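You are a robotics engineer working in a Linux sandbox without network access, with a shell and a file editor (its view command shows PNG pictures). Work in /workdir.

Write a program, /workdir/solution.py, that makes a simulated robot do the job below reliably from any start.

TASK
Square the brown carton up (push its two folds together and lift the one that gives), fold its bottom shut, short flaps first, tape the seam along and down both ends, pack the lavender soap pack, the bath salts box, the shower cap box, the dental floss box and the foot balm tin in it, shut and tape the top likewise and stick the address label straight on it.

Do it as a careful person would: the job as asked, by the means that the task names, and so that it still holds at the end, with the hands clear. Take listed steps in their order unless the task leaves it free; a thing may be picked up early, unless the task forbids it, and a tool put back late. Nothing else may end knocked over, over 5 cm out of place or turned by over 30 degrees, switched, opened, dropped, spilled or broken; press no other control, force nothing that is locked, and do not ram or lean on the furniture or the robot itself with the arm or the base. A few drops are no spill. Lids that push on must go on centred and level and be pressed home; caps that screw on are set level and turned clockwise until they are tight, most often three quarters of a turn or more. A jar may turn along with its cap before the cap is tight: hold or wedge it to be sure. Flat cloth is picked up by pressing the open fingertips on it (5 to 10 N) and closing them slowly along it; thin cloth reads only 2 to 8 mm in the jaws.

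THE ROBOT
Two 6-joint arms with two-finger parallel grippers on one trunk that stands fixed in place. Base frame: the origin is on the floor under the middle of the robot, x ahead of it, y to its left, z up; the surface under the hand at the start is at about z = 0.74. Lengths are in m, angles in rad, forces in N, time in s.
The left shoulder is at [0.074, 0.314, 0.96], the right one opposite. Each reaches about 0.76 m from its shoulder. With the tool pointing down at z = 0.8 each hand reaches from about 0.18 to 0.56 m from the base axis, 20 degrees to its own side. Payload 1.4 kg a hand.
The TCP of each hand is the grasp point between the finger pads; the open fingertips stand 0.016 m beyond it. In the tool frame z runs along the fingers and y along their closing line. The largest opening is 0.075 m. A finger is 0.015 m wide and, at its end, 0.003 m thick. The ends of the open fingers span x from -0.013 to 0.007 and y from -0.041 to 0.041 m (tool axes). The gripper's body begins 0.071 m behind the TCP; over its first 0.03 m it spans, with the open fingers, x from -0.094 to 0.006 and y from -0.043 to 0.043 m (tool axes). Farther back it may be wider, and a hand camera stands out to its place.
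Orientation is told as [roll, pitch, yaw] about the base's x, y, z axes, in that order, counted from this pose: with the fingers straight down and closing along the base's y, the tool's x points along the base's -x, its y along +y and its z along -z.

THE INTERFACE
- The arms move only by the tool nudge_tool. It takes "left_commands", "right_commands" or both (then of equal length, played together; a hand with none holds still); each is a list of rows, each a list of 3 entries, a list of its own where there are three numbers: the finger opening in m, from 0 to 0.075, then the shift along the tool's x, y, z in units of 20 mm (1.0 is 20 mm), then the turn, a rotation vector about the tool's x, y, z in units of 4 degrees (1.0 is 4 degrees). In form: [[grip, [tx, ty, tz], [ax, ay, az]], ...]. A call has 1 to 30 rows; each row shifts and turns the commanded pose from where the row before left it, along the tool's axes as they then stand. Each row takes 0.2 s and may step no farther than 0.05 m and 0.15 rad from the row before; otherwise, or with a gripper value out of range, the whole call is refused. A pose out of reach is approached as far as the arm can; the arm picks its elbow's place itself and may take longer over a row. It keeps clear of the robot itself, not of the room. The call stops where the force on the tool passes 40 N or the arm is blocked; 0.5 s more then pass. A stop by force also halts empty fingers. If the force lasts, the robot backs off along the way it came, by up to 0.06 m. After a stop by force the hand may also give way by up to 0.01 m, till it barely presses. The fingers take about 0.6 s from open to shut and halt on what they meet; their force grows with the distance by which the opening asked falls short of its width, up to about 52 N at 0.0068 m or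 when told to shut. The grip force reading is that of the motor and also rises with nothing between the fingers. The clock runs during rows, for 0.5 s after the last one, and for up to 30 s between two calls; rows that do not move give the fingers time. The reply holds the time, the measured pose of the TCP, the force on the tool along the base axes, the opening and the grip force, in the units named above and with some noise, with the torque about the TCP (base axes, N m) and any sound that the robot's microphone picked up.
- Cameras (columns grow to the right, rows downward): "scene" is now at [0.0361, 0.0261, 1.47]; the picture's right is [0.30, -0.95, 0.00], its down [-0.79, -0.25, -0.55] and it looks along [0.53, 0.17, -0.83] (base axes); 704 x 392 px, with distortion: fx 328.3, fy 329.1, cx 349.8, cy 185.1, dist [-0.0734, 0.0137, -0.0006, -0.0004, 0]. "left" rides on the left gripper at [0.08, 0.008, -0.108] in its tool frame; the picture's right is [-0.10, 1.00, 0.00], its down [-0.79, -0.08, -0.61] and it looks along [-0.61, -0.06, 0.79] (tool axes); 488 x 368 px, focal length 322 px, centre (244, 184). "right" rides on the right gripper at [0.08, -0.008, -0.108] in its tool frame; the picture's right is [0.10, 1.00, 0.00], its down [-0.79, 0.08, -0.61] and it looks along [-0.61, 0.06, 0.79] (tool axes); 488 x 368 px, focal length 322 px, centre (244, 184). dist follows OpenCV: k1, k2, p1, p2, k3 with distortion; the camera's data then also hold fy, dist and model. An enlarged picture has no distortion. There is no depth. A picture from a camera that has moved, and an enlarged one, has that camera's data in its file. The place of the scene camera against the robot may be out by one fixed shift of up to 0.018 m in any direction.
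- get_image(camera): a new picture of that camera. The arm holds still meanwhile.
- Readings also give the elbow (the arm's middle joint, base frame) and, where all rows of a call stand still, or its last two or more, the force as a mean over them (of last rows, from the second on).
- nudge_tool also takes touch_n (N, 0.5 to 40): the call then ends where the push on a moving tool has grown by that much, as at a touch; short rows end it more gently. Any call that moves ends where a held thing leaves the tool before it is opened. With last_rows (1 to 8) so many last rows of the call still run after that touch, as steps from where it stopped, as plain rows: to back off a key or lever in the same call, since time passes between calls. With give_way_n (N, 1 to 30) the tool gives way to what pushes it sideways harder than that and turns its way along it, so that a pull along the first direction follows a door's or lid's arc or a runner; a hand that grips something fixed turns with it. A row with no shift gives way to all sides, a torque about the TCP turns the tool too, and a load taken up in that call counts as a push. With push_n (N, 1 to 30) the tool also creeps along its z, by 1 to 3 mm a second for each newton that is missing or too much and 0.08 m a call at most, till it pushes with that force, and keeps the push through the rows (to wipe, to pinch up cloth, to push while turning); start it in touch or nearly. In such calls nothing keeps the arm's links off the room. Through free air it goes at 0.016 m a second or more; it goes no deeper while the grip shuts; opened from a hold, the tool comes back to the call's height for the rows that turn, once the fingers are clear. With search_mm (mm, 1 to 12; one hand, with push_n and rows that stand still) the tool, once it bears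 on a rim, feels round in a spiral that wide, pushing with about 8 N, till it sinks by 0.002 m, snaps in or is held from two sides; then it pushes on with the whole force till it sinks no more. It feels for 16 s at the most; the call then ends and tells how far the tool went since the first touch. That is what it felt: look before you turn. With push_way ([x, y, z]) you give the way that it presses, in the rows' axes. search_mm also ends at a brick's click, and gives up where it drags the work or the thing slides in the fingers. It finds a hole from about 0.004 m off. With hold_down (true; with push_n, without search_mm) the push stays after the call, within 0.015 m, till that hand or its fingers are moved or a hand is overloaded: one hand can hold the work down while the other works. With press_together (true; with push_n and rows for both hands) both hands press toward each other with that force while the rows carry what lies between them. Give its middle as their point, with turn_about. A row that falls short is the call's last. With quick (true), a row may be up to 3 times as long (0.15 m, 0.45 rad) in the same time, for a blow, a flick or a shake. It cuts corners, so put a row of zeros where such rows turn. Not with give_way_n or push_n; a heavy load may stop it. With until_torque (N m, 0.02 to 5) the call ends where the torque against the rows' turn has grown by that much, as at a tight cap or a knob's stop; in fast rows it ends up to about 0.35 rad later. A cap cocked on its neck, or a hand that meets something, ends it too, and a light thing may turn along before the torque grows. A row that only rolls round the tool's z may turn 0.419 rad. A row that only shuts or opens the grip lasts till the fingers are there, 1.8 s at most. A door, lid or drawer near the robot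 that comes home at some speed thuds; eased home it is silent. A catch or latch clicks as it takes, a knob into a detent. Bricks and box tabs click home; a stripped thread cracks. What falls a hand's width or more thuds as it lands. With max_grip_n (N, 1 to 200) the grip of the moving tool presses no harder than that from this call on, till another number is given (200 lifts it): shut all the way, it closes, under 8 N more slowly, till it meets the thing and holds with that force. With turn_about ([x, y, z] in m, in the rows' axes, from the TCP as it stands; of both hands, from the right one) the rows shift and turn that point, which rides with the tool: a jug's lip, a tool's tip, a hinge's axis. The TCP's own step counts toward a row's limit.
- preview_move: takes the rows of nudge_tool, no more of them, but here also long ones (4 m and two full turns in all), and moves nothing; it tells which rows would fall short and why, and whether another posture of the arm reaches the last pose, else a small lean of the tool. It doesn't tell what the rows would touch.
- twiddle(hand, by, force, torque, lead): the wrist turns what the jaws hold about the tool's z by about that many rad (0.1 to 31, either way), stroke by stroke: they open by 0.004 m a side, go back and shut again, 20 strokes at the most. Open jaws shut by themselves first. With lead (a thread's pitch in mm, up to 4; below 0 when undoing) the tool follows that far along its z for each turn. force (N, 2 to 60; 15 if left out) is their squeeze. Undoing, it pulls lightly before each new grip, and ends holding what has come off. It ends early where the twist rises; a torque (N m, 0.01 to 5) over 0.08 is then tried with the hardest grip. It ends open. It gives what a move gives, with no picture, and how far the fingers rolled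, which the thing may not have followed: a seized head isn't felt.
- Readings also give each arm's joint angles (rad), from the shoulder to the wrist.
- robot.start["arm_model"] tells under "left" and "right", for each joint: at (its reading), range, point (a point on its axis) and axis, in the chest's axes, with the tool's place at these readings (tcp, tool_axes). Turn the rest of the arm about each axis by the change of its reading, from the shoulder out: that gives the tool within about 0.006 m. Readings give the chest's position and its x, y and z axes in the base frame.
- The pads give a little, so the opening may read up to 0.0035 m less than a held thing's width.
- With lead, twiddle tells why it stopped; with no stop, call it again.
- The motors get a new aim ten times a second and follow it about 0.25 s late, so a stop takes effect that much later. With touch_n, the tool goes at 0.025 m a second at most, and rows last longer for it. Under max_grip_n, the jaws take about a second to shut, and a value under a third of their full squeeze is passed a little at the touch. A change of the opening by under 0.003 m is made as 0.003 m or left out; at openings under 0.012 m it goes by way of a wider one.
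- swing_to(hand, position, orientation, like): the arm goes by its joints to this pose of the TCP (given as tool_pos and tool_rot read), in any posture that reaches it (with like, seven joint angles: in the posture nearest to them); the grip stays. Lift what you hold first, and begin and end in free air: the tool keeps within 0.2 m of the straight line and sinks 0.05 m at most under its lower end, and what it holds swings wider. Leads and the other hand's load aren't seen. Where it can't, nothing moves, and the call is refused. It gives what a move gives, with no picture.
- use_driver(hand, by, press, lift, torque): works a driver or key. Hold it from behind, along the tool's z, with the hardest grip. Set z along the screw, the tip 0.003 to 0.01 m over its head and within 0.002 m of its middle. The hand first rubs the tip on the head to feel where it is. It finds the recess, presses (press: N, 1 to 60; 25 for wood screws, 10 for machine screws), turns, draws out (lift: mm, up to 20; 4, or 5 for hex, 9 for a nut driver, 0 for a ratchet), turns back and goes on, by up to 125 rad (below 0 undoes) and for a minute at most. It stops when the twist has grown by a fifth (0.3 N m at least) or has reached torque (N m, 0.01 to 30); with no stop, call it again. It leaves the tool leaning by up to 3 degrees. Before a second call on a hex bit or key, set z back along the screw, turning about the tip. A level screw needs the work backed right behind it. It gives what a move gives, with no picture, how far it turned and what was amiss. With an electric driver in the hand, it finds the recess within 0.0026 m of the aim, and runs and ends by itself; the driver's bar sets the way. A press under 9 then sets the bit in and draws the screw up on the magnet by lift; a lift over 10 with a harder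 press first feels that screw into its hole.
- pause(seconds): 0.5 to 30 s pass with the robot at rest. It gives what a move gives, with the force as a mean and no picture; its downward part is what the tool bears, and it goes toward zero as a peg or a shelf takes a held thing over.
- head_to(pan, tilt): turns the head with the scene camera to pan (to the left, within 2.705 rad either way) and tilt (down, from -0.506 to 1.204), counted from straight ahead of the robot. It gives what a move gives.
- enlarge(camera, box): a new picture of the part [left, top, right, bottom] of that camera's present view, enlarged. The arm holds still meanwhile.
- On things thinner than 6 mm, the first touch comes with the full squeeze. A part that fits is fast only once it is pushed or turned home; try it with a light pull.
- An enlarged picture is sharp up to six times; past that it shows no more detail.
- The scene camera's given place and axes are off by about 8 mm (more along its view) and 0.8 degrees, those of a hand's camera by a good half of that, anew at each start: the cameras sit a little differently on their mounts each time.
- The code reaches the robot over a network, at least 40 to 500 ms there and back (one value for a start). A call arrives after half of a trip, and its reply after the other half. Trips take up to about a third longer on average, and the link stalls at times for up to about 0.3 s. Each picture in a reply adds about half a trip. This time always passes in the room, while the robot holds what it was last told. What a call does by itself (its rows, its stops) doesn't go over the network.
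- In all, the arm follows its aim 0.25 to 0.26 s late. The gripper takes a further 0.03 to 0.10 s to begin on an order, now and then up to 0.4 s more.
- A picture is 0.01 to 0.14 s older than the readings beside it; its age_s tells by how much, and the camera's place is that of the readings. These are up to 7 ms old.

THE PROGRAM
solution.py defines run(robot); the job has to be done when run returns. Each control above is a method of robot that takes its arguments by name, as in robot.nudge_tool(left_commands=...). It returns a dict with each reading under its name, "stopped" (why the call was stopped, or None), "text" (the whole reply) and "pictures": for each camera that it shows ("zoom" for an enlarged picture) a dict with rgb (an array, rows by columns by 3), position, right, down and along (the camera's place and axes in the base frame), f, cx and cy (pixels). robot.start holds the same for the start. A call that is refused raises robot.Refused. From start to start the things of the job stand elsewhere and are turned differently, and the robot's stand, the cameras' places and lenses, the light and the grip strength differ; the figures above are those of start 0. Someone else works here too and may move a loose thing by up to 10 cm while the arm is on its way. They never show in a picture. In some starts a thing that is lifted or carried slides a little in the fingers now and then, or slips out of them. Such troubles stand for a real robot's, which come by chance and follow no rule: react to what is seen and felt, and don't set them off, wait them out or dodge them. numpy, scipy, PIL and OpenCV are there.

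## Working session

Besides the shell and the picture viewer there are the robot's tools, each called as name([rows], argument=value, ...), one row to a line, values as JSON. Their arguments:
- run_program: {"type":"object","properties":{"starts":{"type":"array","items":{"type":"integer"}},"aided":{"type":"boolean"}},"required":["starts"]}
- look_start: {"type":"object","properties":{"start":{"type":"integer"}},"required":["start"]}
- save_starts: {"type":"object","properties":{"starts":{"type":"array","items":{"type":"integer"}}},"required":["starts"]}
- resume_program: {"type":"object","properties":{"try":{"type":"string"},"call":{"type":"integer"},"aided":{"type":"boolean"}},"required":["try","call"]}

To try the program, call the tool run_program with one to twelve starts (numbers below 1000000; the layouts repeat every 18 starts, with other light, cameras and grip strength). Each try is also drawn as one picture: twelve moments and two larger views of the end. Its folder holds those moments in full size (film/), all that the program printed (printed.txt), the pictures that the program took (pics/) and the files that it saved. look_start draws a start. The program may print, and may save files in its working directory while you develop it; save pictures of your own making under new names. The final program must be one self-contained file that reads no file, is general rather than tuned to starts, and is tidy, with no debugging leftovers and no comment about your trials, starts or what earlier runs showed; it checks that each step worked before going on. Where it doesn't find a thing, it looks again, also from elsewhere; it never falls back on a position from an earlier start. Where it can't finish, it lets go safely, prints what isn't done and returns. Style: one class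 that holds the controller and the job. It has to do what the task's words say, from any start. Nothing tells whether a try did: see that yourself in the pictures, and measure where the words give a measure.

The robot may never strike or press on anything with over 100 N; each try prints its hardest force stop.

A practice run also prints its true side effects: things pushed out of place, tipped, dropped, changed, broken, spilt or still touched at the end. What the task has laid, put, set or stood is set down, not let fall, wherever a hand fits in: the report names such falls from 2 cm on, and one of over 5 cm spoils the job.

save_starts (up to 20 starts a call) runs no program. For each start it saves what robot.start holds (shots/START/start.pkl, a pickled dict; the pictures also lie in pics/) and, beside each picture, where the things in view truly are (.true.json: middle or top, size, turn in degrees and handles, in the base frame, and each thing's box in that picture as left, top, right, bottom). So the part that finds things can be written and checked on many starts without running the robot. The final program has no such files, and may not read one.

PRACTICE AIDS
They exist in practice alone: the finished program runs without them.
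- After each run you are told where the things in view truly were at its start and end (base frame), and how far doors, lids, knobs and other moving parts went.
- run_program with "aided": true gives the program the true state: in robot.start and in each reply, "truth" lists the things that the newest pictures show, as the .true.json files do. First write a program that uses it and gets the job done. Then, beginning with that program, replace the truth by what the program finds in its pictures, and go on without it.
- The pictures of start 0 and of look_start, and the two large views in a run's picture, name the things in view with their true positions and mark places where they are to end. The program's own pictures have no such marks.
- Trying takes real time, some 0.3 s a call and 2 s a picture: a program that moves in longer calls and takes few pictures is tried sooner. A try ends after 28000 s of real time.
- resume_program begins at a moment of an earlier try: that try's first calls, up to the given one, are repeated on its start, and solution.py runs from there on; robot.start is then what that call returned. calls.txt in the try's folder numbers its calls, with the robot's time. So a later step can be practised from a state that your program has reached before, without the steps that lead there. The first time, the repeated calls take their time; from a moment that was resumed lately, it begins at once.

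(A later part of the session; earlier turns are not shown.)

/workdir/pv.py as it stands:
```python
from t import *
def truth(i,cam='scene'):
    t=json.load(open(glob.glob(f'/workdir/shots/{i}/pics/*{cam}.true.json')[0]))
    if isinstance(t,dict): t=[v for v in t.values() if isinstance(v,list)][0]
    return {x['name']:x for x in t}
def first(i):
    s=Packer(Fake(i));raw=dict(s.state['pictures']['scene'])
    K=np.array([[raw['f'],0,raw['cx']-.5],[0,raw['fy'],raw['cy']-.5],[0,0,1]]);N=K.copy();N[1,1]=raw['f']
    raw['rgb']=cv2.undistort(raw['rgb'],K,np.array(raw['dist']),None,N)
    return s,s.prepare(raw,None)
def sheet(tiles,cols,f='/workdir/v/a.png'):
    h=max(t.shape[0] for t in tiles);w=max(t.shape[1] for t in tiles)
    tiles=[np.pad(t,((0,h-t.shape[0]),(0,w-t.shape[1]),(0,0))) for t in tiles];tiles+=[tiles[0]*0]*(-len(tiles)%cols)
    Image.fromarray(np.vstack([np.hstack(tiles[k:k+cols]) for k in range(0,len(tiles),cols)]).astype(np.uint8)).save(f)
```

```bash
cd /workdir && cat src/a_head.py
```

```text
from contextlib import suppress
from functools import partial

import cv2
import numpy as np
from scipy.optimize import least_squares
from scipy.sparse.csgraph import dijkstra
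from scipy.spatial.transform import Rotation

X, Y, Z = np.eye(3)
DEG = np.pi / 180
TABLE = 0.74
SIDE = {'left': 1, 'right': -1}
HANDS = tuple(SIDE)
OTHER = {'left': 'right', 'right': 'left'}
DOWN = np.diag([-1.0, 1.0, -1.0])

# Arm: link lengths, joint ranges, joint stiffness and the lead that overcomes each joint's friction.
UPPER_ARM, FOREARM, FOREARM_BEND = 0.264, np.hypot(0.245, 0.06), np.arctan2(0.06, 0.245)
WRIST_DROP, WRIST_TO_TCP = 0.074, np.array([0.044, 0.0, 0.1663])
Q_MIN = np.array([-2.583, -1.536, 0.035, -1.536, 0.035, -2.059])
Q_MAX = np.array([3.019, 2.059, 3.054, 1.536, 3.107, 2.059])
STIFFNESS = np.array([80.0, 80.0, 80.0, 10.0, 10.0, 10.0])
FRICTION_LEAD = np.array([0.005, 0.012, 0.009, 0.010, 0.007, 0.006])
# How far the six joints and the camera's mount (place, turn) are likely to be from what is read.
ARM_ERRORS = np.array([0.016, 0.01, 0.016, 0.038, 0.02, 0.04] + [0.005] * 6)
POSTURE_ERRORS = np.array([0.014, 0.012, 0.016, 0.025, 0.025, 0.02])
TIP, OPEN = 0.016, 0.075

# Balls (x, y, z, radius) that fill the palm and one finger, in tool axes.
PALM = np.array([(-.044, 0, -.135, .033), (-.044, 0, -.105, .033), (-.075, 0, -.092, .02),
                 (.08, 0, -.114, .02), (.048, 0, -.116, .012), (.02, 0, -.116, .014)]
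                + [(x, y, -.072, .015) for x in (-.009, -.032, -.056, -.079) for y in (-.029, .029)])
FINGER = np.array([(x, .011, -.054, .013) for x in (-.009, -.032, -.056, -.079)]
                  + [(-.007, .008, -.033, .01), (-.026, .008, -.033, .01), (-.045, .007, -.033, .009),
                     (-.005, .003, -.014, .007), (-.018, .003, -.014, .007), (-.031, .003, -.016, .007),
                     (-.003, .002, 0, .005), (-.015, .002, 0, .005), (-.003, .001, .012, .004)])
FINGERTIPS = np.r_[35:41, 48:54]


class Trouble(Exception):
    """A step of the job did not work."""


# Geometry. Nearly all of it also works on arrays of points, angles and poses.

def vec(*values):
    return np.stack(np.broadcast_arrays(*values), -1).astype(float)


def unit(v):
    return np.asarray(v, float) / np.linalg.norm(v, axis=-1, keepdims=True)


def from_rotvec(w):
    return Rotation.from_rotvec(np.reshape(w, (-1, 3))).as_matrix().reshape(np.shape(w) + (3,))


def rotvec(R):
    return Rotation.from_matrix(R.reshape(-1, 3, 3)).as_rotvec().reshape(R.shape[:-1])


def wrap(angle, period=360):
    return (angle + period / 2) % period - period / 2


def pose(p=(0, 0, 0), R=np.eye(3)):
    T = np.zeros(np.broadcast_shapes(np.shape(p)[:-1], R.shape[:-2]) + (4, 4))
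    T[..., :3, :3], T[..., :3, 3], T[..., 3, 3] = R, p, 1
    return T


def moved(x, y, z):
    return pose(vec(x, y, z))


def spun(axis, degrees):
    return pose(R=from_rotvec(np.multiply.outer(degrees, axis) * DEG))


def flat_pose(x, y, yaw, z=TABLE):
    return moved(x, y, z) @ spun(Z, yaw)


def place(T):
    return T[..., :3, 3]


def yaw_of(T):
    return np.arctan2(T[..., 1, 0], T[..., 0, 0]) / DEG


def inv(T):
    return np.linalg.inv(T)


def apply(T, points):
    points = np.asarray(points, float)
    return points @ np.swapaxes(T[..., :3, :3], -1, -2) + (place(T) if points.ndim == 1 else place(T)[..., None, :])


def raised(T, height):
    return moved(0, 0, height) @ T


def leaning(azimuth, tilt, spin=0):
    """A tool pose with the fingertips at the origin, leaning from straight down toward an azimuth."""
    return spun(Z, azimuth) @ spun(-Y, tilt) @ pose(R=DOWN) @ spun(-Z, spin) @ moved(0, 0, -TIP)


def between(start, end, share):
    share = np.asarray(share, float)[..., None]
    w = rotvec((inv(start) @ end)[..., :3, :3])
    return pose(place(start) + share * (place(end) - place(start)), start[..., :3, :3] @ from_rotvec(share * w))


def line(start, end, step=0.02, turn_step=0.1):
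    """Poses along the straight way from start to end, without start."""
    change = inv(start) @ end
    count = np.ceil(max(np.linalg.norm(place(change)) / step, np.linalg.norm(rotvec(change[:3, :3])) / turn_step, 1))
    return between(start, end, np.arange(1, count + 1) / count)


def joined(*ways):
    """One way (..., poses, 4, 4) out of several, one after the other."""
    ways = [way[None] if way.ndim == 2 else way for way in ways]
    front = np.broadcast_shapes(*(way.shape[:-3] for way in ways))
    return np.concatenate([np.broadcast_to(way, front + way.shape[-3:]) for way in ways], -3)


def chain(hand, q):
    """Points on the joint axes, the axes, the TCP and the tool axes for joint angles (..., 6)."""
    side, q = SIDE[hand], np.asarray(q, float)
    q0, q1, q2, q3, q4, q5 = (q[..., i, None] for i in range(6))
    out = np.cos(q0) * X - side * np.sin(q0) * Y
    across = np.cross(Z, out)

    def risen(angle):
        return np.sin(angle) * out + np.cos(angle) * Z

    base = vec(0.06, 0.3 * side, 0.96) + 0 * out
    shoulder = base + 0.02 * out
    elbow = shoulder + UPPER_ARM * risen(q1)
    knuckle = elbow + FOREARM * risen(q1 + q2 - FOREARM_BEND)
    up, ahead = risen(q1 + q2 + q3 - np.pi), risen(q1 + q2 + q3 - np.pi / 2)
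    wrist = knuckle - WRIST_DROP * up
    yaw, roll = side * (q4 - np.pi / 2), side * q5
    back = np.cos(yaw) * up - np.sin(yaw) * across
    beside = np.cos(yaw) * across + np.sin(yaw) * up
    R = np.stack([-np.cos(roll) * ahead - np.sin(roll) * beside,
                  np.cos(roll) * beside - np.sin(roll) * ahead, -back], -1)
    points = np.stack([base, shoulder, elbow, knuckle, wrist, wrist], -2)
    axes = np.stack([-side * Z + 0 * out, across, across, across, side * ahead, side * back], -2)
    return points, axes, wrist + R @ WRIST_TO_TCP, R


def forward(hand, q):
    return pose(*chain(hand, q)[2:])


def inverse(hand, T):
    """Joint angles for tool poses (..., 4, 4) and their least margin to a limit (below 0: out of reach)."""
    side, R = SIDE[hand], T[..., :3, :3]
    d = T[..., :3, 3] - R @ WRIST_TO_TCP - vec(0.06, 0.3 * side, 0.96)
    azimuth = np.arctan2(d[..., 1], d[..., 0])
    out = np.cos(azimuth)[..., None] * X + np.sin(azimuth)[..., None] * Y
    across = np.cross(Z, out)
    back = -R[..., 2]
    pitch = np.arctan2((back * out).sum(-1), back[..., 2])
    yaw = -np.arcsin(np.clip((back * across).sum(-1), -1, 1))
    roll = np.arctan2(-(R[..., 0] * across).sum(-1), (R[..., 1] * across).sum(-1))
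    r = np.hypot(d[..., 0], d[..., 1]) - 0.02 + WRIST_DROP * np.sin(pitch)
    z = d[..., 2] + WRIST_DROP * np.cos(pitch)
    cosine = (r * r + z * z - UPPER_ARM ** 2 - FOREARM ** 2) / (2 * UPPER_ARM * FOREARM)
    bend = np.arccos(np.clip(cosine, -1, 1))
    q1 = np.arctan2(r, z) - np.arctan2(FOREARM * np.sin(bend), UPPER_ARM + FOREARM * np.cos(bend))
    q2 = bend + FOREARM_BEND
    wrist = wrap(pitch - q1 - q2 + np.pi, 2 * np.pi)
    q = np.stack([-side * azimuth, q1, q2, wrist, np.pi / 2 + side * yaw, side * roll], -1)
    margin = np.minimum(np.minimum(q - Q_MIN, Q_MAX - q).min(-1), bend - 0.25)
    return q, margin - np.maximum(np.abs(cosine) - 1, 0)


def bend_for(hand, q, push):
    """How far the joints give under a push: a force, then its place on the tool, then a moment."""
    if push is None:
        return 0
    points, axes, tcp, R = chain(hand, q)
    size = push.shape[-1]
    at = tcp + (R @ (Z * TIP if size == 3 else push[..., 3:6])[..., None])[..., 0]
    torques = (np.cross(axes, at[..., None, :] - points) * push[..., None, :3]).sum(-1)
    return (torques + ((axes * push[..., None, 6:]).sum(-1) if size == 9 else 0)) / STIFFNESS


def arm_balls(hand, q, opening, extra=None):
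    """Centres (..., n, 3) and radii of the balls that fill an arm and what it holds."""
    points, axes, tcp, R = chain(hand, q)
    shoulder, elbow, knuckle, wrist = (points[..., i, :] for i in range(1, 5))
    along = unit(knuckle - elbow)
    above = np.cos(FOREARM_BEND) * np.cross(along, axes[..., 2, :]) + np.sin(FOREARM_BEND) * along
    root, ahead = elbow + 0.06 * above, axes[..., 4, :] * SIDE[hand]
    balls = [(shoulder + (elbow - shoulder) * t, .045) for t in (.3, .55, .8, 1)]
    balls += [(root + (knuckle - root) * t, r)
              for t, r in ((.1, .048), (.3, .043), (.5, .04), (.7, .037), (.85, .037), (1, .042))]
    balls += [(wrist + .062 * ahead, .042), (wrist + .05 * ahead + .04 * unit(knuckle - wrist), .04),
              (wrist, .036), (wrist + .03 * ahead, .036)]
    finger = FINGER + vec(0, opening / 2, 0, 0)
    local = np.vstack([PALM, finger, finger * vec(1, -1, 1, 1)] + ([] if extra is None else [extra]))
    centres = tcp[..., None, :] + local[:, :3] @ np.swapaxes(R, -1, -2)
    return (np.concatenate([np.stack([c for c, _ in balls], -2), centres], -2),
            np.r_[[r for _, r in balls], local[:, 3]])


def ball_gap(centres, radii, others, sizes):
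    a, b = centres.astype(np.float32), np.swapaxes(others, -1, -2).astype(np.float32)
    gaps = a @ (-2 * b)
    gaps += np.einsum('...i,...i', a, a)[..., None]
    gaps += np.einsum('...ij,...ij->...j', b, b)[..., None, :] + 1e-6
    np.sqrt(gaps, out=gaps)
    gaps -= (radii[:, None] + sizes).astype(np.float32)
    return gaps.reshape(gaps.shape[:-2] + (-1,)).min(-1)


def commanded_gap(left, left_push, right, right_push):
    """The least gap between the arms as they are commanded in order to push. The robot refuses to let it close."""
    balls = []
    for hand, poses, push in (('left', left, left_push), ('right', right, right_push)):
        q = inverse(hand, poses)[0]
        balls += arm_balls(hand, q + bend_for(hand, q, push), 0.03)
    return ball_gap(*balls).min(-1)


def block(low, high, T=np.eye(4)):
    """An obstacle: the pose of its middle and its half sizes."""
    low, high = vec(*low), vec(*high)
    return T @ pose((low + high) / 2), (high - low) / 2


def block_distance(obstacle, points):
    T, half = (np.asarray(part, np.float32) for part in obstacle)
    turn = np.swapaxes(T[..., :3, :3], -1, -2)
    local = turn @ np.swapaxes(np.asarray(points, np.float32), -1, -2) - turn @ T[..., :3, 3:]
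    x, y, z = (np.abs(local[..., i, :]) - half[i] for i in range(3))
    outside = np.sqrt(np.maximum(x, 0) ** 2 + np.maximum(y, 0) ** 2 + np.maximum(z, 0) ** 2)
    return outside + np.minimum(np.maximum(np.maximum(x, y), z), 0)


CORNERS = np.array([(x, y, z) for x in (-1, 1) for y in (-1, 1) for z in (-1, 1)], float)
# The robot's own trunk: the plate that bears the arms, and the head's mast.
PLATE, MAST = block((-0.2, -0.41, 0.855), (0.15, 0.41, 0.895)), block((-0.1, -0.05, 0.89), (0.05, 0.05, 1.55))
# The robot refuses any command that takes these balls round a hand into these parts of its trunk.
GUARDS = np.array([(-0.025, 0, -0.05, 0.094), (0.086, 0, -0.117, 0.045)])
GUARDED = [block((-0.2, -0.418, 0.792), (0.151, 0.418, 0.852))] + [block((0.015, y - 0.045, 0.85), (0.105, y + 0.045, 0.963))
                                                                   for y in (-0.3, 0.3)]

# Carton: inner length and width, card thickness, and for long and short flaps the hinge's distance from the middle.
# Its frame lies in its middle: x along the long walls, z toward the end that is worked on.
# The shear is the angle between the front wall and the left one: 2 degrees when flat, 90 when square.
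LENGTH, WIDTH, CARD, FLAP = 0.22, 0.15, 0.0035, 0.076
HINGE, SLOT, FLAT = (0.0503, 0.0461), 0.003, 2.0
OVERBEND, SLIDING = 135.0, 8.0
TOUCH, FOLD_FORCE, FOLD_OPENING, GRIP_DEPTH = 0.057, 3.7, 0.062, 0.027
FOLDING_RANGES = [(52, 65), (12, 32)] * 2
FRONT, RIGHT, BACK, LEFT = range(4)
UPPER, LOWER = range(2)


def wall_frame(shear, wall):
    """The middle of a wall's inner face: x along the wall, y inward."""
    if wall % 2:
        return spun(Z, 90 * wall - 90) @ moved(LENGTH / 2, 0, 0) @ spun(Z, shear)
    return spun(Z, 90 * wall) @ pose(-WIDTH / 2 * vec(np.cos(shear * DEG), np.sin(shear * DEG), 0))


def flap_frame(shear, wall, angle, end=UPPER):
    """The middle of a flap's hinge: x along it, z toward the flap's edge. The angle counts inward."""
    return wall_frame(shear, wall) @ spun(Y, 180 * end) @ moved(0, -CARD / 2, HINGE[wall % 2]) @ spun(-X, angle)


def carton_panels(shear, flaps=np.zeros((2, 4))):
    """The four walls, the upper flaps and the lower flaps as blocks."""
    halves = [LENGTH / 2, WIDTH / 2] * 2
    walls = [block((-half - 0.001, -CARD, -HINGE[i % 2]), (half + 0.001, 0, HINGE[i % 2]), wall_frame(shear, i))
             for i, half in enumerate(halves)]
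    return walls + [block((SLOT - half, -CARD / 2, 0), (half - SLOT, CARD / 2, FLAP),
                          flap_frame(shear, i, flaps[end][i], end))
                    for end in (UPPER, LOWER) for i, half in enumerate(halves)]


def standing(x, y, yaw, tilt=90.0, lift=0.0):
    """The carton's frame when it stands on its lower flaps, or, while flat, leans at a tilt from the table."""
    height = (HINGE[0] + FLAP) * np.sin(tilt * DEG) + (CARD + WIDTH / 2 * np.sin(FLAT * DEG)) * np.cos(tilt * DEG)
    return flat_pose(x, y, yaw, TABLE + height + lift) @ spun(X, 90 - tilt)


def lying(x, y, yaw):
    return standing(x, y, yaw, 0.0)


def carton_points(carton, shear):
    """Points spread over the walls and the straight flaps."""
    grid = vec(np.linspace(-0.5, 0.25, 4)[:, None], 0, vec(-0.126, -0.05, 0.05, 0.126)).reshape(-1, 3)
    return np.concatenate([apply(carton @ wall_frame(shear, wall), grid * ((LENGTH, WIDTH)[wall % 2], 0, 1))
                           for wall in range(4)], -2)


def corners_of(blocks):
    return np.concatenate([apply(T, CORNERS * half) for T, half in blocks], -2)


def rim_of(T, half):
    """Points on the edges of a block."""
    steps = np.linspace(-1, 1, 5)
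    grid = vec(steps[:, None, None], steps[:, None], steps).reshape(-1, 3)
    return apply(T, grid[(np.abs(grid) == 1).sum(1) > 1] * half)


def seam_of(carton):
    """The middle of the upper seam: x along it, toward the end that lies away from the robot and to its right."""
    return carton @ moved(0, 0, HINGE[0] + CARD / 2) @ spun(Z, 180 * (carton[..., 0, 0] < carton[..., 1, 0]))


def short_hinge(carton, hand):
    """The frame of the upright short flap on a hand's side."""
    return carton @ spun(Z, 180 * (carton[..., 1, 0] * SIDE[hand] < 0)) @ flap_frame(90.0, RIGHT, 0.0)


def folder(carton, hand, angle, first_tilt, last_tilt, gap=0.0):
    """The short flap on a hand's side at an angle, and the tool with both fingertips on its back."""
    hinge = short_hinge(carton, hand)
    tilt = first_tilt + (last_tilt - first_tilt) * np.clip((angle - 85) / 60, 0, 1)
    point = place(spun(-X, angle) @ moved(0, -0.008 - gap, TOUCH))
    return hinge @ spun(-X, angle), hinge @ pose(point) @ leaning(90, tilt) @ moved(0.003, 0, 0.006)


def glide(keys, counts):
    """Values that go straight from each key (a list of numbers) to the next, in so many steps."""
    keys = [vec(*key) for key in keys]
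    keys = [key[None] if key.ndim == 1 else key for key in keys]
    keys = np.broadcast_arrays(*keys)
< truncated lines 341-370 >
...-.029, 0), (-.03, -.007, .047)), block((-.018, -.046, 0), (.09, .062, .058)),
              block((.09, -.0625, 0), (.1535, -.015, .058))]
GUN_BALLS = np.array([(x, HANDLE_Y, .029, .02) for x in (-.138, -.11, -.08, -.05)]
                     + [(.036 + .04 * np.cos(a), .008 + .04 * np.sin(a), z, .018)
                        for a in np.arange(10) * np.pi / 5 for z in (.014, .044)]
                     + [(x, y, z, .014) for x, y in ((.1415, -.0505), (.11, -.036)) for z in (.012, .031, .048)])
# To tape with the gun, the hand takes it with the camera over the roll.
TAPING = moved(-0.036, HANDLE_Y, 0.007) @ leaning(0, 15, 180)
CARRYING_RANGES = [(-0.09, -0.055), (10, 45)]

# The roller's distance from the carton's middle on an end wall, the tape's length down it, the pitch that cuts.
ROLLED, TAIL, LAST_TAIL, CUTTING = LENGTH / 2 + CARD + ROLLER_RADIUS, 0.05, 0.057, 66.0
# Pitches of the gun and the place where the left hand changes its hold; then the left hand's two holds.
TAPING_RANGES = [(85, 105), (65, 100), (-0.01, 0.05), (60, 90), (22, 38), (22, 38),
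                 (-0.08, -0.04), (15, 50), (-0.082, 0.04), (-110, 30), (20, 55), (40, 220)]
SHUTTING, HOLD_DOWN, HOLD_OPENING, LEAST_CREASE = 17.0, 13.0, 0.04, 33
# Where a lower long flap is gripped at its end; the ranges of a grip on a free edge and of the tipped carton's place.
CORNER_GRIP = 0.089
TIPPING_RANGES = [(-0.08, 0.08), (-1, 1), SKEWS, (0.3, 0.55), (-0.28, 0.15), (-120, 120)]


def pressing(surface, x, y, *lean):
    """The half open tool with its lower fingertip on a level surface."""
    T = leaning(*lean)
    return surface @ moved(x, y, 0.001 + HOLD_OPENING / 2 * np.abs(T[..., 2, 1])) @ T


def lifted(T):
    return raised(T @ moved(0, 0, -0.018), 0.012)


def carrying(along, tilt):
    """A grasp for moving the gun on the table, with the camera over the handle."""
    return moved(along, HANDLE_Y, 0.007) @ leaning(0, tilt)


def corner_grip(wall, end, height, tilt):
    """The tool at one end of a long flap, reaching in through the slot between the flaps."""
    return flap_frame(90.0, wall, 0.0) @ flap_grip(end * CORNER_GRIP, height, end, 180 - tilt)


def roller_push(seam, along, upward):
    force = np.multiply(seam[..., :3, 0], along[..., None]) + upward[..., None] * Z
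    return np.concatenate(np.broadcast_arrays(force, apply(inv(TAPING), ROLLER)), -1)


def gun_at(seam, x, z, pitch):
    """The gun with its roller's axis at x, z in the seam's plane and its head pitched down."""
    return seam @ moved(x, 0, z) @ spun(Y, pitch) @ spun(X, 90) @ pose(-ROLLER)


# The goods with their sizes, and the two rows in which they are packed: each thing's place along the carton.
GOODS = {'lavender soap pack': vec(0.075, 0.05, 0.028), 'bath salts box': vec(0.07, 0.045, 0.038),
         'shower cap box': vec(0.062, 0.045, 0.022), 'dental floss box': vec(0.05, 0.045, 0.02),
         'foot balm tin': vec(0.051, 0.051, 0.025)}
ROWS = [{'lavender soap pack': 0.048, 'bath salts box': -0.05},
        {'shower cap box': 0.066, 'dental floss box': -0.072, 'foot balm tin': -0.006}]
ROW = 0.037
# Place and tilt of the grasp; turn, lean and pitch of the thing as it is set down; where the way into the carton begins.
PACKING_RANGES = [(-0.6, 0.6), (-20, 42), (-8, 8), (0, 18), (-10, 10), (-0.07, 0.07), (-0.05, 0.02), (-35, 5), (-1, 1)]
GOODS_GRIP = 12


def box_of(size):
    return block(size * (-0.5, -0.5, 0), size * (0.5, 0.5, 1))


def balls_of(grasp, size=None):
    """Balls, in tool axes, that fill the gun or a thing of a size."""
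    balls = GUN_BALLS if size is None else vec(vec(-0.2, 0.2) * size[0], 0, size[2] / 2, 0.03)
    return np.column_stack([apply(inv(grasp), balls[:, :3]), balls[:, 3]])


def floor_of(carton):
    """The middle of the upright carton's floor: x along it, y away from the left shoulder."""
    away = ((place(carton) - vec(0.06, 0.3, 0)) * carton[..., :3, 1]).sum(-1)
    return carton @ moved(0, 0, CARD / 2 - HINGE[1]) @ spun(Z, 180 * (away < 0))


def goods_grasp(size, along, tilt):
    return moved(along * (size[0] - 0.05), 0, min(size[2] - 0.014, 0.024)) @ leaning(0, tilt) @ moved(0.002, 0, 0)


def turned_grasp(size, turn, along, tilt, step=180):
    """A grasp on one of the goods, turned about it in steps, or freely if it is round."""
    return spun(Z, turn if size[0] == size[1] else step * np.round(turn / step)) @ goods_grasp(size, along, tilt)


def way_in(carton, size, spot, shares, spin, lean, pitch, start_x, start_y, start_lean, flip):
    """The poses of one of the goods on its way from above the flaps (share 1) to its place (share 0)."""
    turn = spun(Z, spin) @ spun(X, lean + start_lean * shares) @ spun(Y, pitch) @ spun(Z, 180 * (flip > 0))
    lift = (np.abs(turn[..., 2, :2]) * size[:2] / 2).sum(-1) + 0.185 * shares
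    return floor_of(carton) @ moved(spot + start_x * shares, ROW + start_y * shares, lift) @ turn


# Address label: x along it, away from the end that sticks out of the feeder; how deep the fingers take that end.
LABEL, LABEL_DEPTH, FEEDER_TOP = vec(0.114, 0.076), 0.014, 0.075
FEEDER = [block((-0.034, -0.06, 0), (0.085, 0.06, FEEDER_TOP)), block((-0.057, -0.038, 0.07), (0, 0.038, FEEDER_TOP))]
# The hand's azimuth and side, the label's pitch as it is taken and as it is laid, and its turn on the carton.
LABELLING_RANGES = [(-80, 80), (-1, 1), (3, 30), (15, 50), (-1, 1)]


def label_place(carton, turn, azimuth):
    """Where the label goes: along the seam and mostly on the flap on the hand's side."""
    return seam_of(carton) @ spun(Z, 180 * (turn > 0)) @ moved(0, -0.028 * np.sign(azimuth), 0)


def label_grip(azimuth, side, pitch, back=0.0, height=0.0):
    """The tool at the label's free end, in the label's frame, with that end bent up by a pitch."""
    sine = np.sin(azimuth * DEG)
    tip = moved(-0.01 * np.abs(sine), -0.022 * sine, 0) @ leaning(azimuth, 90, 90 * np.sign(side)) @ moved(0.003, 0, 0)
    return moved(LABEL_DEPTH - LABEL[0] / 2 - back, 0, height) @ spun(Y, pitch) @ tip


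# The workplace, in a frame at the column's corner on the table: x into the niche, y along the column's face.
TABLE_FRONT, TABLE_LEFT, TABLE_RIGHT, TABLE_BACK = -0.325, 0.41, -0.81, 0.22
FURNITURE = [block((0, 0, -0.1), (0.7, TABLE_LEFT, 1.5)), block((-0.06, 0.28, 0.3), (0, 0.46, 1.5)),
             block((-1.5, -1.5, -1), (1, TABLE_RIGHT, 1.5)), block((TABLE_BACK, -1, 0), (0.7, 0, 0.35))]
# Its lines at table height (x + iy), with the table to their left: beyond them it is brighter (0) or warmer (1).
TABLE_LINES = [(0.01j, 0.4j, 16, 0), (0.3, 0.01, 12, 0), (TABLE_LEFT * 1j - 0.01, TABLE_LEFT * 1j - 0.31, 8, 1),
               (TABLE_FRONT + 0.4j, TABLE_FRONT - 0.8j, 16, 1), (TABLE_RIGHT * 1j - 0.3, TABLE_RIGHT * 1j + 0.4, 8, 1)]


def ring(x, y, z, radius, count=24):
    angles = np.arange(count) * 2 * np.pi / count
    return vec(x + radius * np.cos(angles), y + radius * np.sin(angles), z)


def box_points(size):
    return corners_of([box_of(size)])


def hull_of(name, size):
    """Points of the hull of one of the goods that lies so as to have a size."""
    if name != 'foot balm tin':
        return box_points(size)
    tin = np.vstack([ring(0, 0, z * size.min(), size[0] / 2) for z in (-0.5, 0.5)])
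    return (tin if size[0] == size[1] else tin[:, [0, 2, 1]]) + size[2] / 2 * Z


# How the things look: hue and its spread, saturations to try (brightnesses, for the label), points of their hull.
LOOKS = {'carton': (38, 14, (0.22, 0.3), box_points(vec(LENGTH + WIDTH + 0.002, 2 * (HINGE[0] + FLAP), 0.008))),
         'gun': (-148, 18, (0.3, 0.42), np.vstack([corners_of([block((-.151, -.028, .017), (-.025, -.008, .045))]),
                                                    ring(0.036, 0.008, 0.052, 0.036)])),
         'handle': (-148, 18, (0.3, 0.42), corners_of([block((-0.063, -0.01, 0.017), (0.063, 0.01, 0.045))])),
         'label': (0, 180, (1.25, 1.6, 2.1, 2.7), box_points(vec(*LABEL, 0)) + FEEDER_TOP * Z),
         'lavender soap pack': (-87, 30, (0.2, 0.3), None),
         'shower cap box': (-23, 26, (0.2, 0.3), None),
         'foot balm tin': (22, 15, (0.5, 0.75), None),
         'dental floss box': (124, 28, (0.2, 0.3), None),
         'bath salts box': (176, 19, (0.25, 0.4), None)}
SHAPES = {'gun': GUN_BLOCKS, 'label': FEEDER}
THINGS = [*SHAPES, *GOODS]


def balanced(rgb):
    """A picture without its camera's colour cast."""
    some = rgb[::3, ::3]
    tints = np.log(some + 3.0) - np.log(some + 3.0).mean(-1, keepdims=True)
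    grey = (np.abs(tints).max(-1) < 0.16) & (some.max(-1) < 250) & (some.min(-1) > 20)
    return (rgb / np.exp(np.median(np.vstack([tints[grey], np.zeros((200, 3))]), 0))).astype(np.float32)


def colours(rgb):
    """Hue, saturation and brightness, all from the logarithms of the three channels."""
    r, g, b = np.moveaxis(np.log(cv2.GaussianBlur(rgb, (0, 0), 0.7) + 3), -1, 0)
    tint = r - (g + b) / 2 + 0.866j * (g - b)
    return np.angle(tint, deg=True), np.abs(tint), (r + g + b) / 3


def fit_hull(picture, pixels, shape):
    """The pose on the table at which a convex shape covers some pixels, the misfit, and the share in plain view."""
    top, eye, ways = TABLE + shape[:, 2].max(), place(picture['pose']), ring(0, 0, 0, 1, 48)
    reach = on_level(picture, pixels, top) @ ways.T
    ends = pixels[reach.argmax(0)]
    outward = unit(project(picture, on_level(picture, ends, top) + 0.002 * ways) - ends)
    plain = sample(picture['clear'], ends[:, None] + outward[:, None] * vec(2, 4)[:, None]).min(1) > 0.99
    spots = np.tile(np.r_[on_level(picture, pixels, top).mean(0)[:2], 0], (360, 1))
    levers = np.column_stack([ways[:, :2], np.ones(48)])
    for scale in (1, 0.02, 0.008, 0.004, 0.002):
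        points = apply(flat_pose(spots[:, 0], spots[:, 1], np.arange(360) - 180), shape) - eye
        miss = reach.max(0) - ((eye + points * (top - eye[2]) / points[..., 2:]) @ ways.T).max(1) - spots[:, 2:]
        weights = np.where(plain | (miss > 0), 1, 0.002) / (1 + (miss / scale) ** 2)
        normal = np.einsum('ni,ij,ik->njk', weights, levers, levers) + np.diag([0.01, 0.01, 12])
        spots += np.linalg.solve(normal, ((weights * miss) @ levers - 12 * spots * Z)[..., None])[..., 0]
    misfit = (np.minimum(np.abs(miss), 0.03) * (plain | (miss > 0))).sum(1) / max(plain.sum(), 1) + np.abs(spots[:, 2]) / 2
    best = misfit.argmin()
    return flat_pose(*spots[best, :2], best - 180), misfit[best], plain.mean()


def camera_pose(picture):
    axes = Rotation.from_matrix(np.column_stack([picture[k] for k in ('right', 'down', 'along')])).as_matrix()
    return pose(picture['position'], axes)


def project(picture, points):
    """Pixels (0 is the middle of the first one) of points in the base frame."""
    p = apply(inv(picture['pose']), points)
    x, y = (p[..., i] / np.maximum(p[..., 2], 0.01) for i in (0, 1))
    return np.stack([picture['cx'] + picture['f'] * x, picture['cy'] + picture['f'] * y], -1) - 0.5


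def rays(picture, pixels):
    d = (np.asarray(pixels, float) + 0.5 - (picture['cx'], picture['cy'])) / picture['f']
    return unit(np.concatenate([d, np.ones_like(d[..., :1])], -1) @ picture['pose'][:3, :3].T)


def on_level(picture, pixels, z):
    d, eye = rays(picture, pixels), picture['pose'][:3, 3]
    return eye + d * (z - eye[2]) / d[..., 2:]


def sample(image, pixels, outside=0):
    pixels = np.asarray(pixels, np.float32)
    return cv2.remap(image, pixels[..., 0], pixels[..., 1], cv2.INTER_LINEAR, borderValue=[outside] * 4)


def silhouette(picture, blocks, scale=1):
    mask = np.zeros(np.array(picture['rgb'].shape[:2]) * scale, np.uint8)
    for T, half in blocks:
        corners = (project(picture, apply(T, CORNERS * half)) + 0.5) * scale - 0.5
        cv2.fillConvexPoly(mask, cv2.convexHull(np.clip(corners * 8, -1e6, 1e6).astype(np.int32)), 255, shift=3)
    return mask


def outline(picture, blocks, spacing=0.008):
    """Points on the outline of some blocks: the block's number, the point in it, and the outward way in the picture."""
    numbers, points, normals, pixels = [], [], [], []
    for number, (T, half) in enumerate(blocks):
        eye = apply(inv(T), picture['pose'][:3, 3])
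        for axis in np.flatnonzero(half > 0.005):
            b, c = (axis + 1) % 3, (axis + 2) % 3
            for sb, sc in ((1, 1), (1, -1), (-1, 1), (-1, -1)):
                if (sb * eye[b] > half[b]) == (sc * eye[c] > half[c]):
                    continue
                local = np.zeros((int(2 * half[axis] / spacing) + 1, 3))
                local[:, axis] = np.linspace(0.003 - half[axis], half[axis] - 0.003, len(local))
                local[:, b], local[:, c] = sb * half[b], sc * half[c]
                at = project(picture, apply(T, local))
                way = unit(at[-1] - at[0] + 1e-9)
                normal = vec(way[1], -way[0])
                normal *= np.sign(normal @ (at.mean(0) - project(picture, T[:3, 3])))
                numbers += [number] * len(local)
                points += list(local)
                normals += [normal] * len(local)
                pixels += list(at)
    numbers, points, normals, pixels = map(np.array, (numbers, points, normals, pixels))
    beyond = pixels[:, None] + normals[:, None] * vec(1.0, 2.5, 4.5)[:, None]
    keep = sample(silhouette(picture, blocks, 2), beyond * 2 + 0.5).max(1) < 128
    return numbers[keep], points[keep], normals[keep], pixels[keep]


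def card_map(rgb):
    """How much each pixel looks like brown card, from 0 to 1."""
    r, g, b = np.moveaxis(cv2.GaussianBlur(rgb, (0, 0), 0.6), -1, 0)
    total = r + g + b + 6
    warmth = (r - b) / total
    hue = (g - b) / np.maximum(r - b, 1)
    return (np.clip((warmth - 0.05) / 0.07, 0, 1) * np.clip((0.36 - warmth) / 0.05, 0, 1)
            * np.clip((0.33 - np.abs(hue - 0.55)) / 0.1, 0, 1)).astype(np.float32)


def find_edges(picture, pixels, normals, reach):
    """Looks along the normals for the place where card ends. Gives the offsets and which of them count."""
    along = np.arange(-reach - 4, reach + 4.01, 0.5)
    sideways = normals[:, ::-1] * (1, -1)
    grid = pixels[:, None] + normals[:, None] * along[:, None]
    card = sum(sample(picture['card'], grid + k * sideways[:, None]) for k in (-1.5, 0, 1.5)) / 3
    clear = sample(picture['clear'], grid)
    total, hidden = np.cumsum(card, 1), np.cumsum(clear < 0.99, 1)
    score = (2 * total[:, 8:-8] - total[:, :-16] - total[:, 16:]) / 8
    score *= hidden[:, 16:] == hidden[:, :-16]
    best = (score - 0.3 * np.abs(along[8:-8]) / (reach + 2)).argmax(1)
    rows = np.arange(len(best))
    offset = along[8:-8][best] + 0.25
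    near = pixels[:, None] + normals[:, None] * (offset[:, None] + np.arange(-3, 3.01, 0.5))[..., None]
    warm = sum(sample(picture['warm'], near + k * sideways[:, None]) for k in (-1.5, 0, 1.5))
    drop = np.maximum(warm[:, :-1] - warm[:, 1:], 0) ** 2
    offset += drop @ np.arange(-2.75, 3, 0.5) / (drop.sum(1) + 1e-6)
    return offset, score[rows, best] > 0.5
```

```bash
cd /workdir && cat src/g_pack.py; grep -n "?still\|?face" runs/102_start*/log.txt
```

```text
    # ---------------------------------------------------------------- packing the goods

    def spread_flaps(self):
        """Both hands reach into the carton and push its short flaps outward, out of the way of the packing."""
        first = self.flaps[UPPER, 1::2].max()
        start, end, height, angles = FLAP * np.sin(first * DEG) + 0.024, -0.03, 0.042, vec(first, first, -62)

        def ways(carton, inward, heights, *leans):
            return {hand: short_hinge(carton, hand) @ moved(0, inward, heights) @ leaning(*lean)
                    for hand, lean in zip(HANDS, (leans[:3], leans[3:]))}

        def rating(carton, *leans):
            poses = ways(carton, vec(start, start, end), vec(0.1, height, height), *leans)
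            options = dict(ignore=(), opening=0, more=placed(carton, carton_panels(90.0, [[0, angles] * 2, [0] * 4])[4:8]))
            room = np.minimum(self.rate('left', poses['left'], other=inverse('right', poses['right'])[0], **options),
                              self.rate('right', poses['right'], other=False, **options))
            return np.minimum(room, 0.012) - 5e-5 * (leans[1] + leans[4])[:, 0]

        leans = self.arrange(rating, [(-180, 180), (0, 35), (-180, 180)] * 2, 0.004)
        inward, heights = glide([(start, 0.1), (start, height), (end, height), (end, height), (start, height), (start, 0.1)],
                                (5, 10, 15, 6, 4))
        forces = np.r_[np.zeros(8), np.linspace(0, 3.6, 7), np.full(15, 3.6), np.linspace(2, 0, 3), np.zeros(7)]
        poses = ways(self.carton, inward, heights, *leans)
        for hand in HANDS:
            self.travel(hand, poses[hand][-1], 0)
        self.confirm()
        for part in (slice(0, 30), slice(30, 40)):
            self.play({hand: self.steps(hand, poses[hand][part], push=np.outer(forces[part], short_hinge(self.carton, hand)[:3, :3] @ vec(0, -0.9, -0.4))) for hand in HANDS})
            self.rep('spread', 0.2)
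        self.flaps[UPPER, 1::2] = -15
        self.look_over(8)

    def stowing_rate(self, carton, size, spot, along, tilt, *way):
        """The room that the left hand has as it sets one of the goods down in the carton."""
        walls = []
        for wall, half in enumerate([LENGTH / 2, WIDTH / 2] * 2):
            flap = flap_frame(self.shear, wall, self.flaps[UPPER, wall])
            walls += placed(carton, [block((-half, -0.06, -0.05), (half, 0, HINGE[wall % 2]), wall_frame(self.shear, wall)),
                                     block((-half, -0.06, 0), (half, CARD / 2, FLAP), flap)])
        things = way_in(carton, size, spot, vec(0, 0.1, 0.2, 0.32, 0.45, 0.6, 0.8, 1), *way)
        middle, half = box_of(size * (vec(0.8, 0.8, 1) if size[0] == size[1] else 1))
        poses, options = things @ goods_grasp(size, along, tilt), dict(opening=size[1] + 0.01, other=False)
        room = np.min([self.rate('left', poses, {'table', *GOODS}, more=walls, **options),
                       self.rate('left', poses[:, :2], set(self.room), more=placed(carton, self.packed.values()), **options) + 0.004]
                      + [block_distance(wall, apply(things @ middle, CORNERS * half)).min((-1, -2)) + 0.002 for wall in walls], 0)
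        return np.minimum(room, 0.012) - 5e-5 * (np.abs(way[0]) + np.abs(way[1]) + 2 * np.abs(way[2]) + 0.2 * np.abs(way[5]))[:, 0]

    def packing_rate(self, carton, side=None):
        """How well the carton stands for the left arm, with a given side (or either) of it away from that arm."""
        way = place(carton) - vec(0.06, 0.3, 0)
        turn = yaw_of(carton) + 90 * (side or 1) - np.arctan2(way[..., 1], way[..., 0]) / DEG
        askew, rim = np.abs(wrap(turn, 360 if side else 180)), rim_of(carton, vec(0.114, 0.079, 0.05))
        apart = [0.1 * (block_distance(self.room[name][0], rim).min(-1) - 0.02) for name in GOODS if name in self.room]
        reach = np.abs(np.hypot(way[..., 0], way[..., 1]) - 0.475)
        return np.min([0.0005 * (22 - askew), 0.01 - 0.2 * np.maximum(reach - 0.055, 0)] + apart, 0).ravel()

    def picking_rate(self, name, thing, grasp, opening):
        return self.rate('left', raised(thing @ grasp, vec(0, 0.04, 0.08)), ('table', name), opening=opening, other=False,
                         more=self.panels()[:8])

    def shift(self, name):
        """Takes one of the goods in whatever way there is room for, and sets it down where there is more."""
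        size, thing = self.sizes[name], self.things[name]
        step, carton = 90 if size[0] < 0.065 else 180, placed(self.carton, [self.hull()])[0]

        def rating(turn, askew, tilt, x, y, yaw):
            spot, grasp = flat_pose(x, y, yaw), spun(Z, askew) @ turned_grasp(size, turn, 0, tilt, step)
            points = apply(spot, box_points(size))
            there = np.min([self.picking_rate(name, spot, grasp, OPEN),
                            self.picking_rate(name, spot, turned_grasp(size, 0, 0, 25), OPEN),
                            self.free_space(points, (name,)) - 0.01, block_distance(carton, points).min((-1, -2)) - 0.02,
                            self.on_table(points).min((-1, -2)) - 0.01], 0)
            return (np.minimum(self.picking_rate(name, thing, grasp, OPEN), there).clip(None, 0.015) + 0.2 * there.clip(None, 0.03)
                    - (3e-4 * np.abs(askew) + 2e-5 * np.abs(tilt))[:, 0])

        (turn, askew, tilt, *spot), rate = self.search(
            rating, [(-180, 180), (-15, 15), (-30, 62), (0.25, 0.55), (0, 0.6), (-180, 180)], 0.015)
        print('!shift', name, r1([turn, askew, tilt], 1), np.round(spot, 2), r1([rate]))
        self.demand(rate, f'take the {name}')
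        self.take('left', name, spun(Z, askew) @ turned_grasp(size, turn, 0, tilt, step), OPEN)
        self.lay('left', flat_pose(*spot))
        self.park('left')

    def pack(self, name):
        """Packs a thing in the row along the wall that lies away from the left arm. Each row has a wall of its own."""
        if name in self.packed:
            return
        if self.flaps[UPPER, 1::2].max() > -2:
            self.spread_flaps()
        row = next(row for row in ROWS if name in row)
        side = next((np.sign(T[1, 3]) * (1 if other in row else -1) for other, (T, _) in self.packed.items()), None)
        self.arrange(lambda carton, spare: self.packing_rate(carton + 0 * spare[..., None, None], side), [(0, 1)], 0.004,
                     360 if side else 180)

        def rating(turn, along, tilt, *way):
            picking = self.picking_rate(name, self.things[name], turned_grasp(size, turn, along, tilt), opening)
            stowing = self.stowing_rate(self.carton, size, row[name], along, tilt, *way)
            return np.minimum(stowing, picking - 0.004) + 0.05 * np.minimum(picking, 0.025)

        for attempt in range(3):
            self.find(name)
            size, opening = self.sizes[name], min(self.sizes[name][1] + 0.024, OPEN)
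            ranges = PACKING_RANGES[:2] + [(-35, 35) if size[0] == size[1] else (-8, 8)] + PACKING_RANGES[3:]
            (turn, along, tilt, *way), rate = self.search(rating, [(-180, 180)] + ranges, 0.005)
            print('!pack', name, np.round([turn, along, tilt, *way], 2), r1([rate]))
            if rate > 0.003 - 0.004 * attempt or attempt == 2:
                break
            if rate > self.search(partial(self.stowing_rate, self.carton, size, row[name]), ranges)[1] - 0.003:
                break
            self.shift(name)
        self.demand(rate, f'pack the {name}')
        self.take('left', name, turned_grasp(size, turn, along, tilt), opening)
        shares = np.r_[np.linspace(1, 0.2, 9), 0.13, 0.08, 0.04, 0.015, 0, -0.005]
        poses = way_in(self.carton, size, row[name], shares, *way) @ goods_grasp(size, along, tilt)
        self.travel('left', poses[0])
        self.rep('over', 0, C=floor_of(self.carton)); self.dheld(name)
        self.glance('left'); self.dheld(name)
        for first, last in ((0, 4), (4, 7), (7, 10), (10, 15)):
            self.check_grip('left')
            self.follow('left', poses[first:last])
            lag = np.linalg.norm(place(self.tool('left') - poses[last - 1]))
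            print('!lag', r1(place(inv(floor_of(self.carton)) @ self.tool('left') - inv(floor_of(self.carton)) @ poses[last - 1])), end='')
            if lag > 0.012 * (1 + self.failures):
                self.follow('left', poses[last - 1::-1])
                raise Trouble(f'the hand catches on the carton with the {name}')
        self.rep('down', 0, C=floor_of(self.carton))
        self.load['left'] = None
        self.release('left', min(self.state['left_grip_width'] + 0.011, OPEN))
        self.follow('left', poses[-2::-1])
        if not self.lies_in_carton(name):
            self.find(name)
            raise Trouble(f'the {name} is not in the carton')

    def views_inside(self):
        self.look_over()
        yield self.scene_picture(place(self.carton), 0.18)
        for q in self.viewpoints('left', place(self.carton), 3, 20):
            self.travel('left', forward('left', q))
            yield self.hand_picture('left')

    def lies_in_carton(self, name):
        """Looks for a thing's colour on the carton's floor, and notes the thing as packed where it shows."""
        hue, spread, levels, _ = LOOKS[name]
        points = vec(np.arange(-0.11, 0.11, 0.002)[:, None], np.arange(-0.074, 0.075, 0.002), self.sizes[name][2])
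        for picture in self.views_inside():
            floor, (hues, saturation, _) = floor_of(self.carton), colours(picture['rgb'])
            alike = (np.abs(wrap(hues - hue)) < spread) * (saturation > levels[1]) * picture['clear']
            seen = sample(alike, project(picture, apply(floor, points))) > 0.9
            t = self.truth(name); print('!in', picture['hand'], seen.sum(), seen.any() and r1(points[seen].mean(0)), t and (r1(apply(inv(floor),t['centre'])),t['yaw'],t['tilt']))
            if seen.sum() > 100:
                spot = floor @ moved(*points[seen].mean(0)[:2], 0)
                self.packed[name], = placed(inv(self.carton) @ spot, [box_of(self.sizes[name])])
                self.weight += 0.5
                return True
        return False
runs/102_start13/log.txt:274:?still dental floss box False 0.06362645542394967
runs/102_start15/log.txt:340:?still dental floss box [-21, 11, 0] 0.020377172006321474
runs/102_start15/log.txt:352:?still dental floss box [-21, 11, 0] 0.019326799353704165
runs/102_start15/log.txt:364:?still dental floss box [-21, 12, 0] 0.021632904378692232
runs/102_start15/log.txt:376:?still dental floss box [-21, 11, 0] 0.020724507770274424
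runs/102_start2/log.txt:249:?still dental floss box [-8, 3, 0] 0.021819732470699776
runs/102_start2/log.txt:261:?still dental floss box [-8, 3, 0] 0.021514460053718612
runs/102_start2/log.txt:273:?still dental floss box [-8, 3, 0] 0.02247076445917865
runs/102_start2/log.txt:285:?still dental floss box [-8, 3, 0] 0.021429412424471807
runs/102_start9/log.txt:196:~ [1, 0, 0, -1, 8, 0]~~ [0, 0, -1, -1, 8, 0]?still gun False 0.11556773006431147
```

```bash
cd /workdir && sed -n 236,262p runs/102_start2/log.txt | cut -c1-220; cat pl.py; cat ov.py | head -40; sed -n 1,60p src/f_tape.py
```

```text
!lag [0, 1, 3]!lag [-1, 2, 4]!lag [1, 3, 5]!lag [1, 3, 6]down l[57,40,21]F[0,0,1]w44.3 r[428,191,252]F[0,0,-1]w0.0 C[462,-26,792]y-132t90 RTF=-7.9 
!survey [390, 27, 792] [48, 93] [0, -5, 0, -8, 90, 90, 90, 90] [99] front [450, -21, 792]
!ripple -2(116) -6(115) -1(148) -9(178)
!survey [390, 27, 792] [48, 93] [-1, -5, -1, -9, 90, 90, 90, 90] [100] front [450, -21, 792]
!ripple -2(127) -6(116) 1(147) -9(159)
seen l[202,365,207]F[0,0,-1]w55.3 r[-428,-191,208]F[0,0,-1]w0.0 C[462,-26,792]y-132t90 LTF=-5.1 RTF=-7.9 
!in None 484 [59, 34, 22] ([64, 51, 10], 45.0, 0)

# 11 packing the dental floss box t=802 cpu=81
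!here [0.08] [10]
found dental s [420, 348, -89] [-14, 3, 1] 19
!pack dental floss box [55.21  0.37 42.   -1.62 15.51  3.89 -0.01 -0.02 -5.36  0.48] [-22]
!shift dental floss box [50, 0, 24] [  0.36   0.36 -41.64] [21]
?still dental floss box [-8, 3, 0] 0.021819732470699776
found dental s [420, 348, -91] [-14, 3, -1] 16
? step 11 the dental floss box has been moved pack:2360 shift:2330 take:2027
!survey [390, 27, 792] [48, 93] [0, -4, -1, -8, 90, 90, 90, 90] [100] front [450, -21, 792]
!ripple -2(109) -6(116) -1(151) -9(173)
!survey [390, 27, 792] [48, 93] [-1, -5, -1, -9, 90, 90, 90, 90] [100] front [450, -21, 792]
!ripple -2(125) -6(115) 1(147) -9(153)
seen l[201,366,208]F[0,0,0]w75.0 r[-428,-192,208]F[0,0,-1]w22.0 C[462,-26,792]y-132t90 LTF=-5.1 RTF=-7.9 
!here [0.819] [10]
found dental s [420, 349, -89] [-14, 4, 1] 19
!pack dental floss box [-21.28   0.18  42.    -7.12   8.44  -1.81  -0.04   0.   -18.01   0.58] [-23]
!shift dental floss box [53, 0, 24] [  0.32   0.52 -38.31] [21]
?still dental floss box [-8, 3, 0] 0.021514460053718612
found dental s [420, 348, -90] [-14, 3, 0] 19
import sys,glob,json
d=glob.glob('/workdir/runs/'+sys.argv[1]+'*')[0];a,b=map(float,sys.argv[2:4])
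L=[l.split() for l in open(d+'/calls.txt')];L=[l for l in L if l[3] in('get_image','enlarge')]
F=[f for f in sorted(glob.glob(d+'/pics/*.png'),key=lambda f:int(f.split('/')[-1].split('_')[0])) if '/000_' not in f]
print(len(L),len(F),file=sys.stderr)
print(*[f'{f.split("/")[-1]}@{l[1]}' for l,f in zip(L,F) if a<=float(l[1])<=b])
from pv import *
def state(run,tag):
    d=glob.glob(f'/workdir/runs/{run}*')[0];s=Packer.__new__(Packer);s.__dict__.update(pickle.load(open(f'{d}/{tag}.pkl','rb')));s.dir=d;s.random=np.random.default_rng(0);s.state={};s.__dict__.setdefault("trims",{h:np.zeros(6) for h in HANDS});s.__dict__.setdefault("sizes",dict(GOODS));s.__dict__.setdefault("homes",{"gun":s.__dict__.get("gun_home")});return s
def pic(s,name):
    raw=load(glob.glob(f'{s.dir}/pics/{name}*.png')[0]);hand='left' if 'left' in name else 'right' if 'right' in name else None
    for h in HANDS:
        T=camera_pose(raw)@inv(s.mounts[h]) if h==hand else s.command[h]
        s.state[h+'_tool_pos']=place(T);s.state[h+'_tool_rot']=Rotation.from_matrix(T[:3,:3]@DOWN).as_euler('xyz');s.state.setdefault(h+'_grip_width',.06)
    return s.prepare(raw,hand)
def over(p,blocks=(),points=(),k=1,c=(255,0,0),im=None):
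    im=cv2.resize((p['rgb'].clip(0,255)*(.6+.4*p['clear'][...,None])).astype(np.uint8),None,fx=k,fy=k) if im is None else im
    px=lambda P:((project(p,P)+.5)*k).astype(np.int32)
    for T,h in blocks: cv2.polylines(im,[cv2.convexHull(px(apply(T,CORNERS*h)))],True,c,1)
    for q in px(np.reshape(points,(-1,3))): cv2.circle(im,tuple(map(int,q)),2,c,-1)
    return im

    # ---------------------------------------------------------------- carrying things

    def take(self, hand, name, grasp, opening):
        """Comes down on a thing that lies on the table, grips it and lifts it."""
        self.travel(hand, raised(self.things[name] @ grasp, 0.075), opening)
        if not self.still_there(name, hand):
            raise Trouble(f'the {name} has been moved')
        goal = self.things[name] @ grasp
        self.follow(hand, raised(goal, vec(0.06, 0.045, 0.03, 0.018, 0.009, 0.003, 0)))
        self.grip(hand, 0, max_grip_n=GOODS_GRIP if name in GOODS else 200)
        self.carried[hand] = name, grasp, max(self.state[hand + '_grip_width'], 0.017)
        self.check_grip(hand)
        self.homes.setdefault(name, self.things[name])
        del self.room[name]
        self.held[hand] = balls_of(grasp, self.sizes.get(name))
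        self.load[hand] = np.r_[Z, 0, 0, 0] if name in GOODS else np.r_[3.4 * Z, apply(inv(grasp), (0.02, 0, 0.028))]
        self.move(hand, raised(goal, 0.08), 0.015)
        self.check_grip(hand)

    def holding(self, hand):
        name, _, width = self.carried[hand]
        return width - (0.012 if name in GOODS else 0.002) < self.state[hand + '_grip_width'] < (0.072 if name in GOODS else 0.026)

    def check_grip(self, hand):
        if not self.holding(hand):
            raise Trouble(f'the {self.carried[hand][0]} is not between the fingers')

    def release(self, hand, opening):
        self.grip(hand, opening)
        self.carried[hand] = self.held[hand] = self.load[hand] = None

    def lay(self, hand, spot):
        """Sets what the hand carries down on the table."""
        name, grasp, _ = self.carried[hand]
        self.travel(hand, raised(spot @ grasp, 0.05))
        self.move(hand, raised(spot @ grasp, 0.002), 0.01)
        self.load[hand] = None
        self.move(hand, spot @ grasp)
        self.check_grip(hand)
        self.release(hand, min(self.state[hand + '_grip_width'] + 0.038, OPEN))
        self.put(name, spot)
        self.move(hand, raised(spot @ grasp, 0.08))

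    # ---------------------------------------------------------------- the tape gun

    def carrying_rate(self, spot, along, tilt):
        ways = joined(*(raised(T @ carrying(along, tilt), vec(0, 0.08)) for T in (self.things['gun'], spot)))
        room = self.rate('right', ways, ('tips', 'gun'), opening=0.06, other=False)
        return np.minimum(room, 0.018) - (0.1 * np.abs(along + 0.062) + 1e-4 * np.abs(tilt - 20))[:, 0]

    def move_gun(self, spot):
        """Takes the gun to another place on the table and makes sure that it lies there."""
        choice, rate = self.search(lambda *choice: self.carrying_rate(spot, *choice), CARRYING_RANGES)
        print('!carry', np.round(choice, 3), r1([rate]))
        self.take('right', 'gun', carrying(*choice), 0.06)
        self.lay('right', spot)
        self.park('right')
        change = inv(spot) @ self.find('gun')
        if np.linalg.norm(place(change)) > 0.025 or abs(yaw_of(change)) > 12:
```

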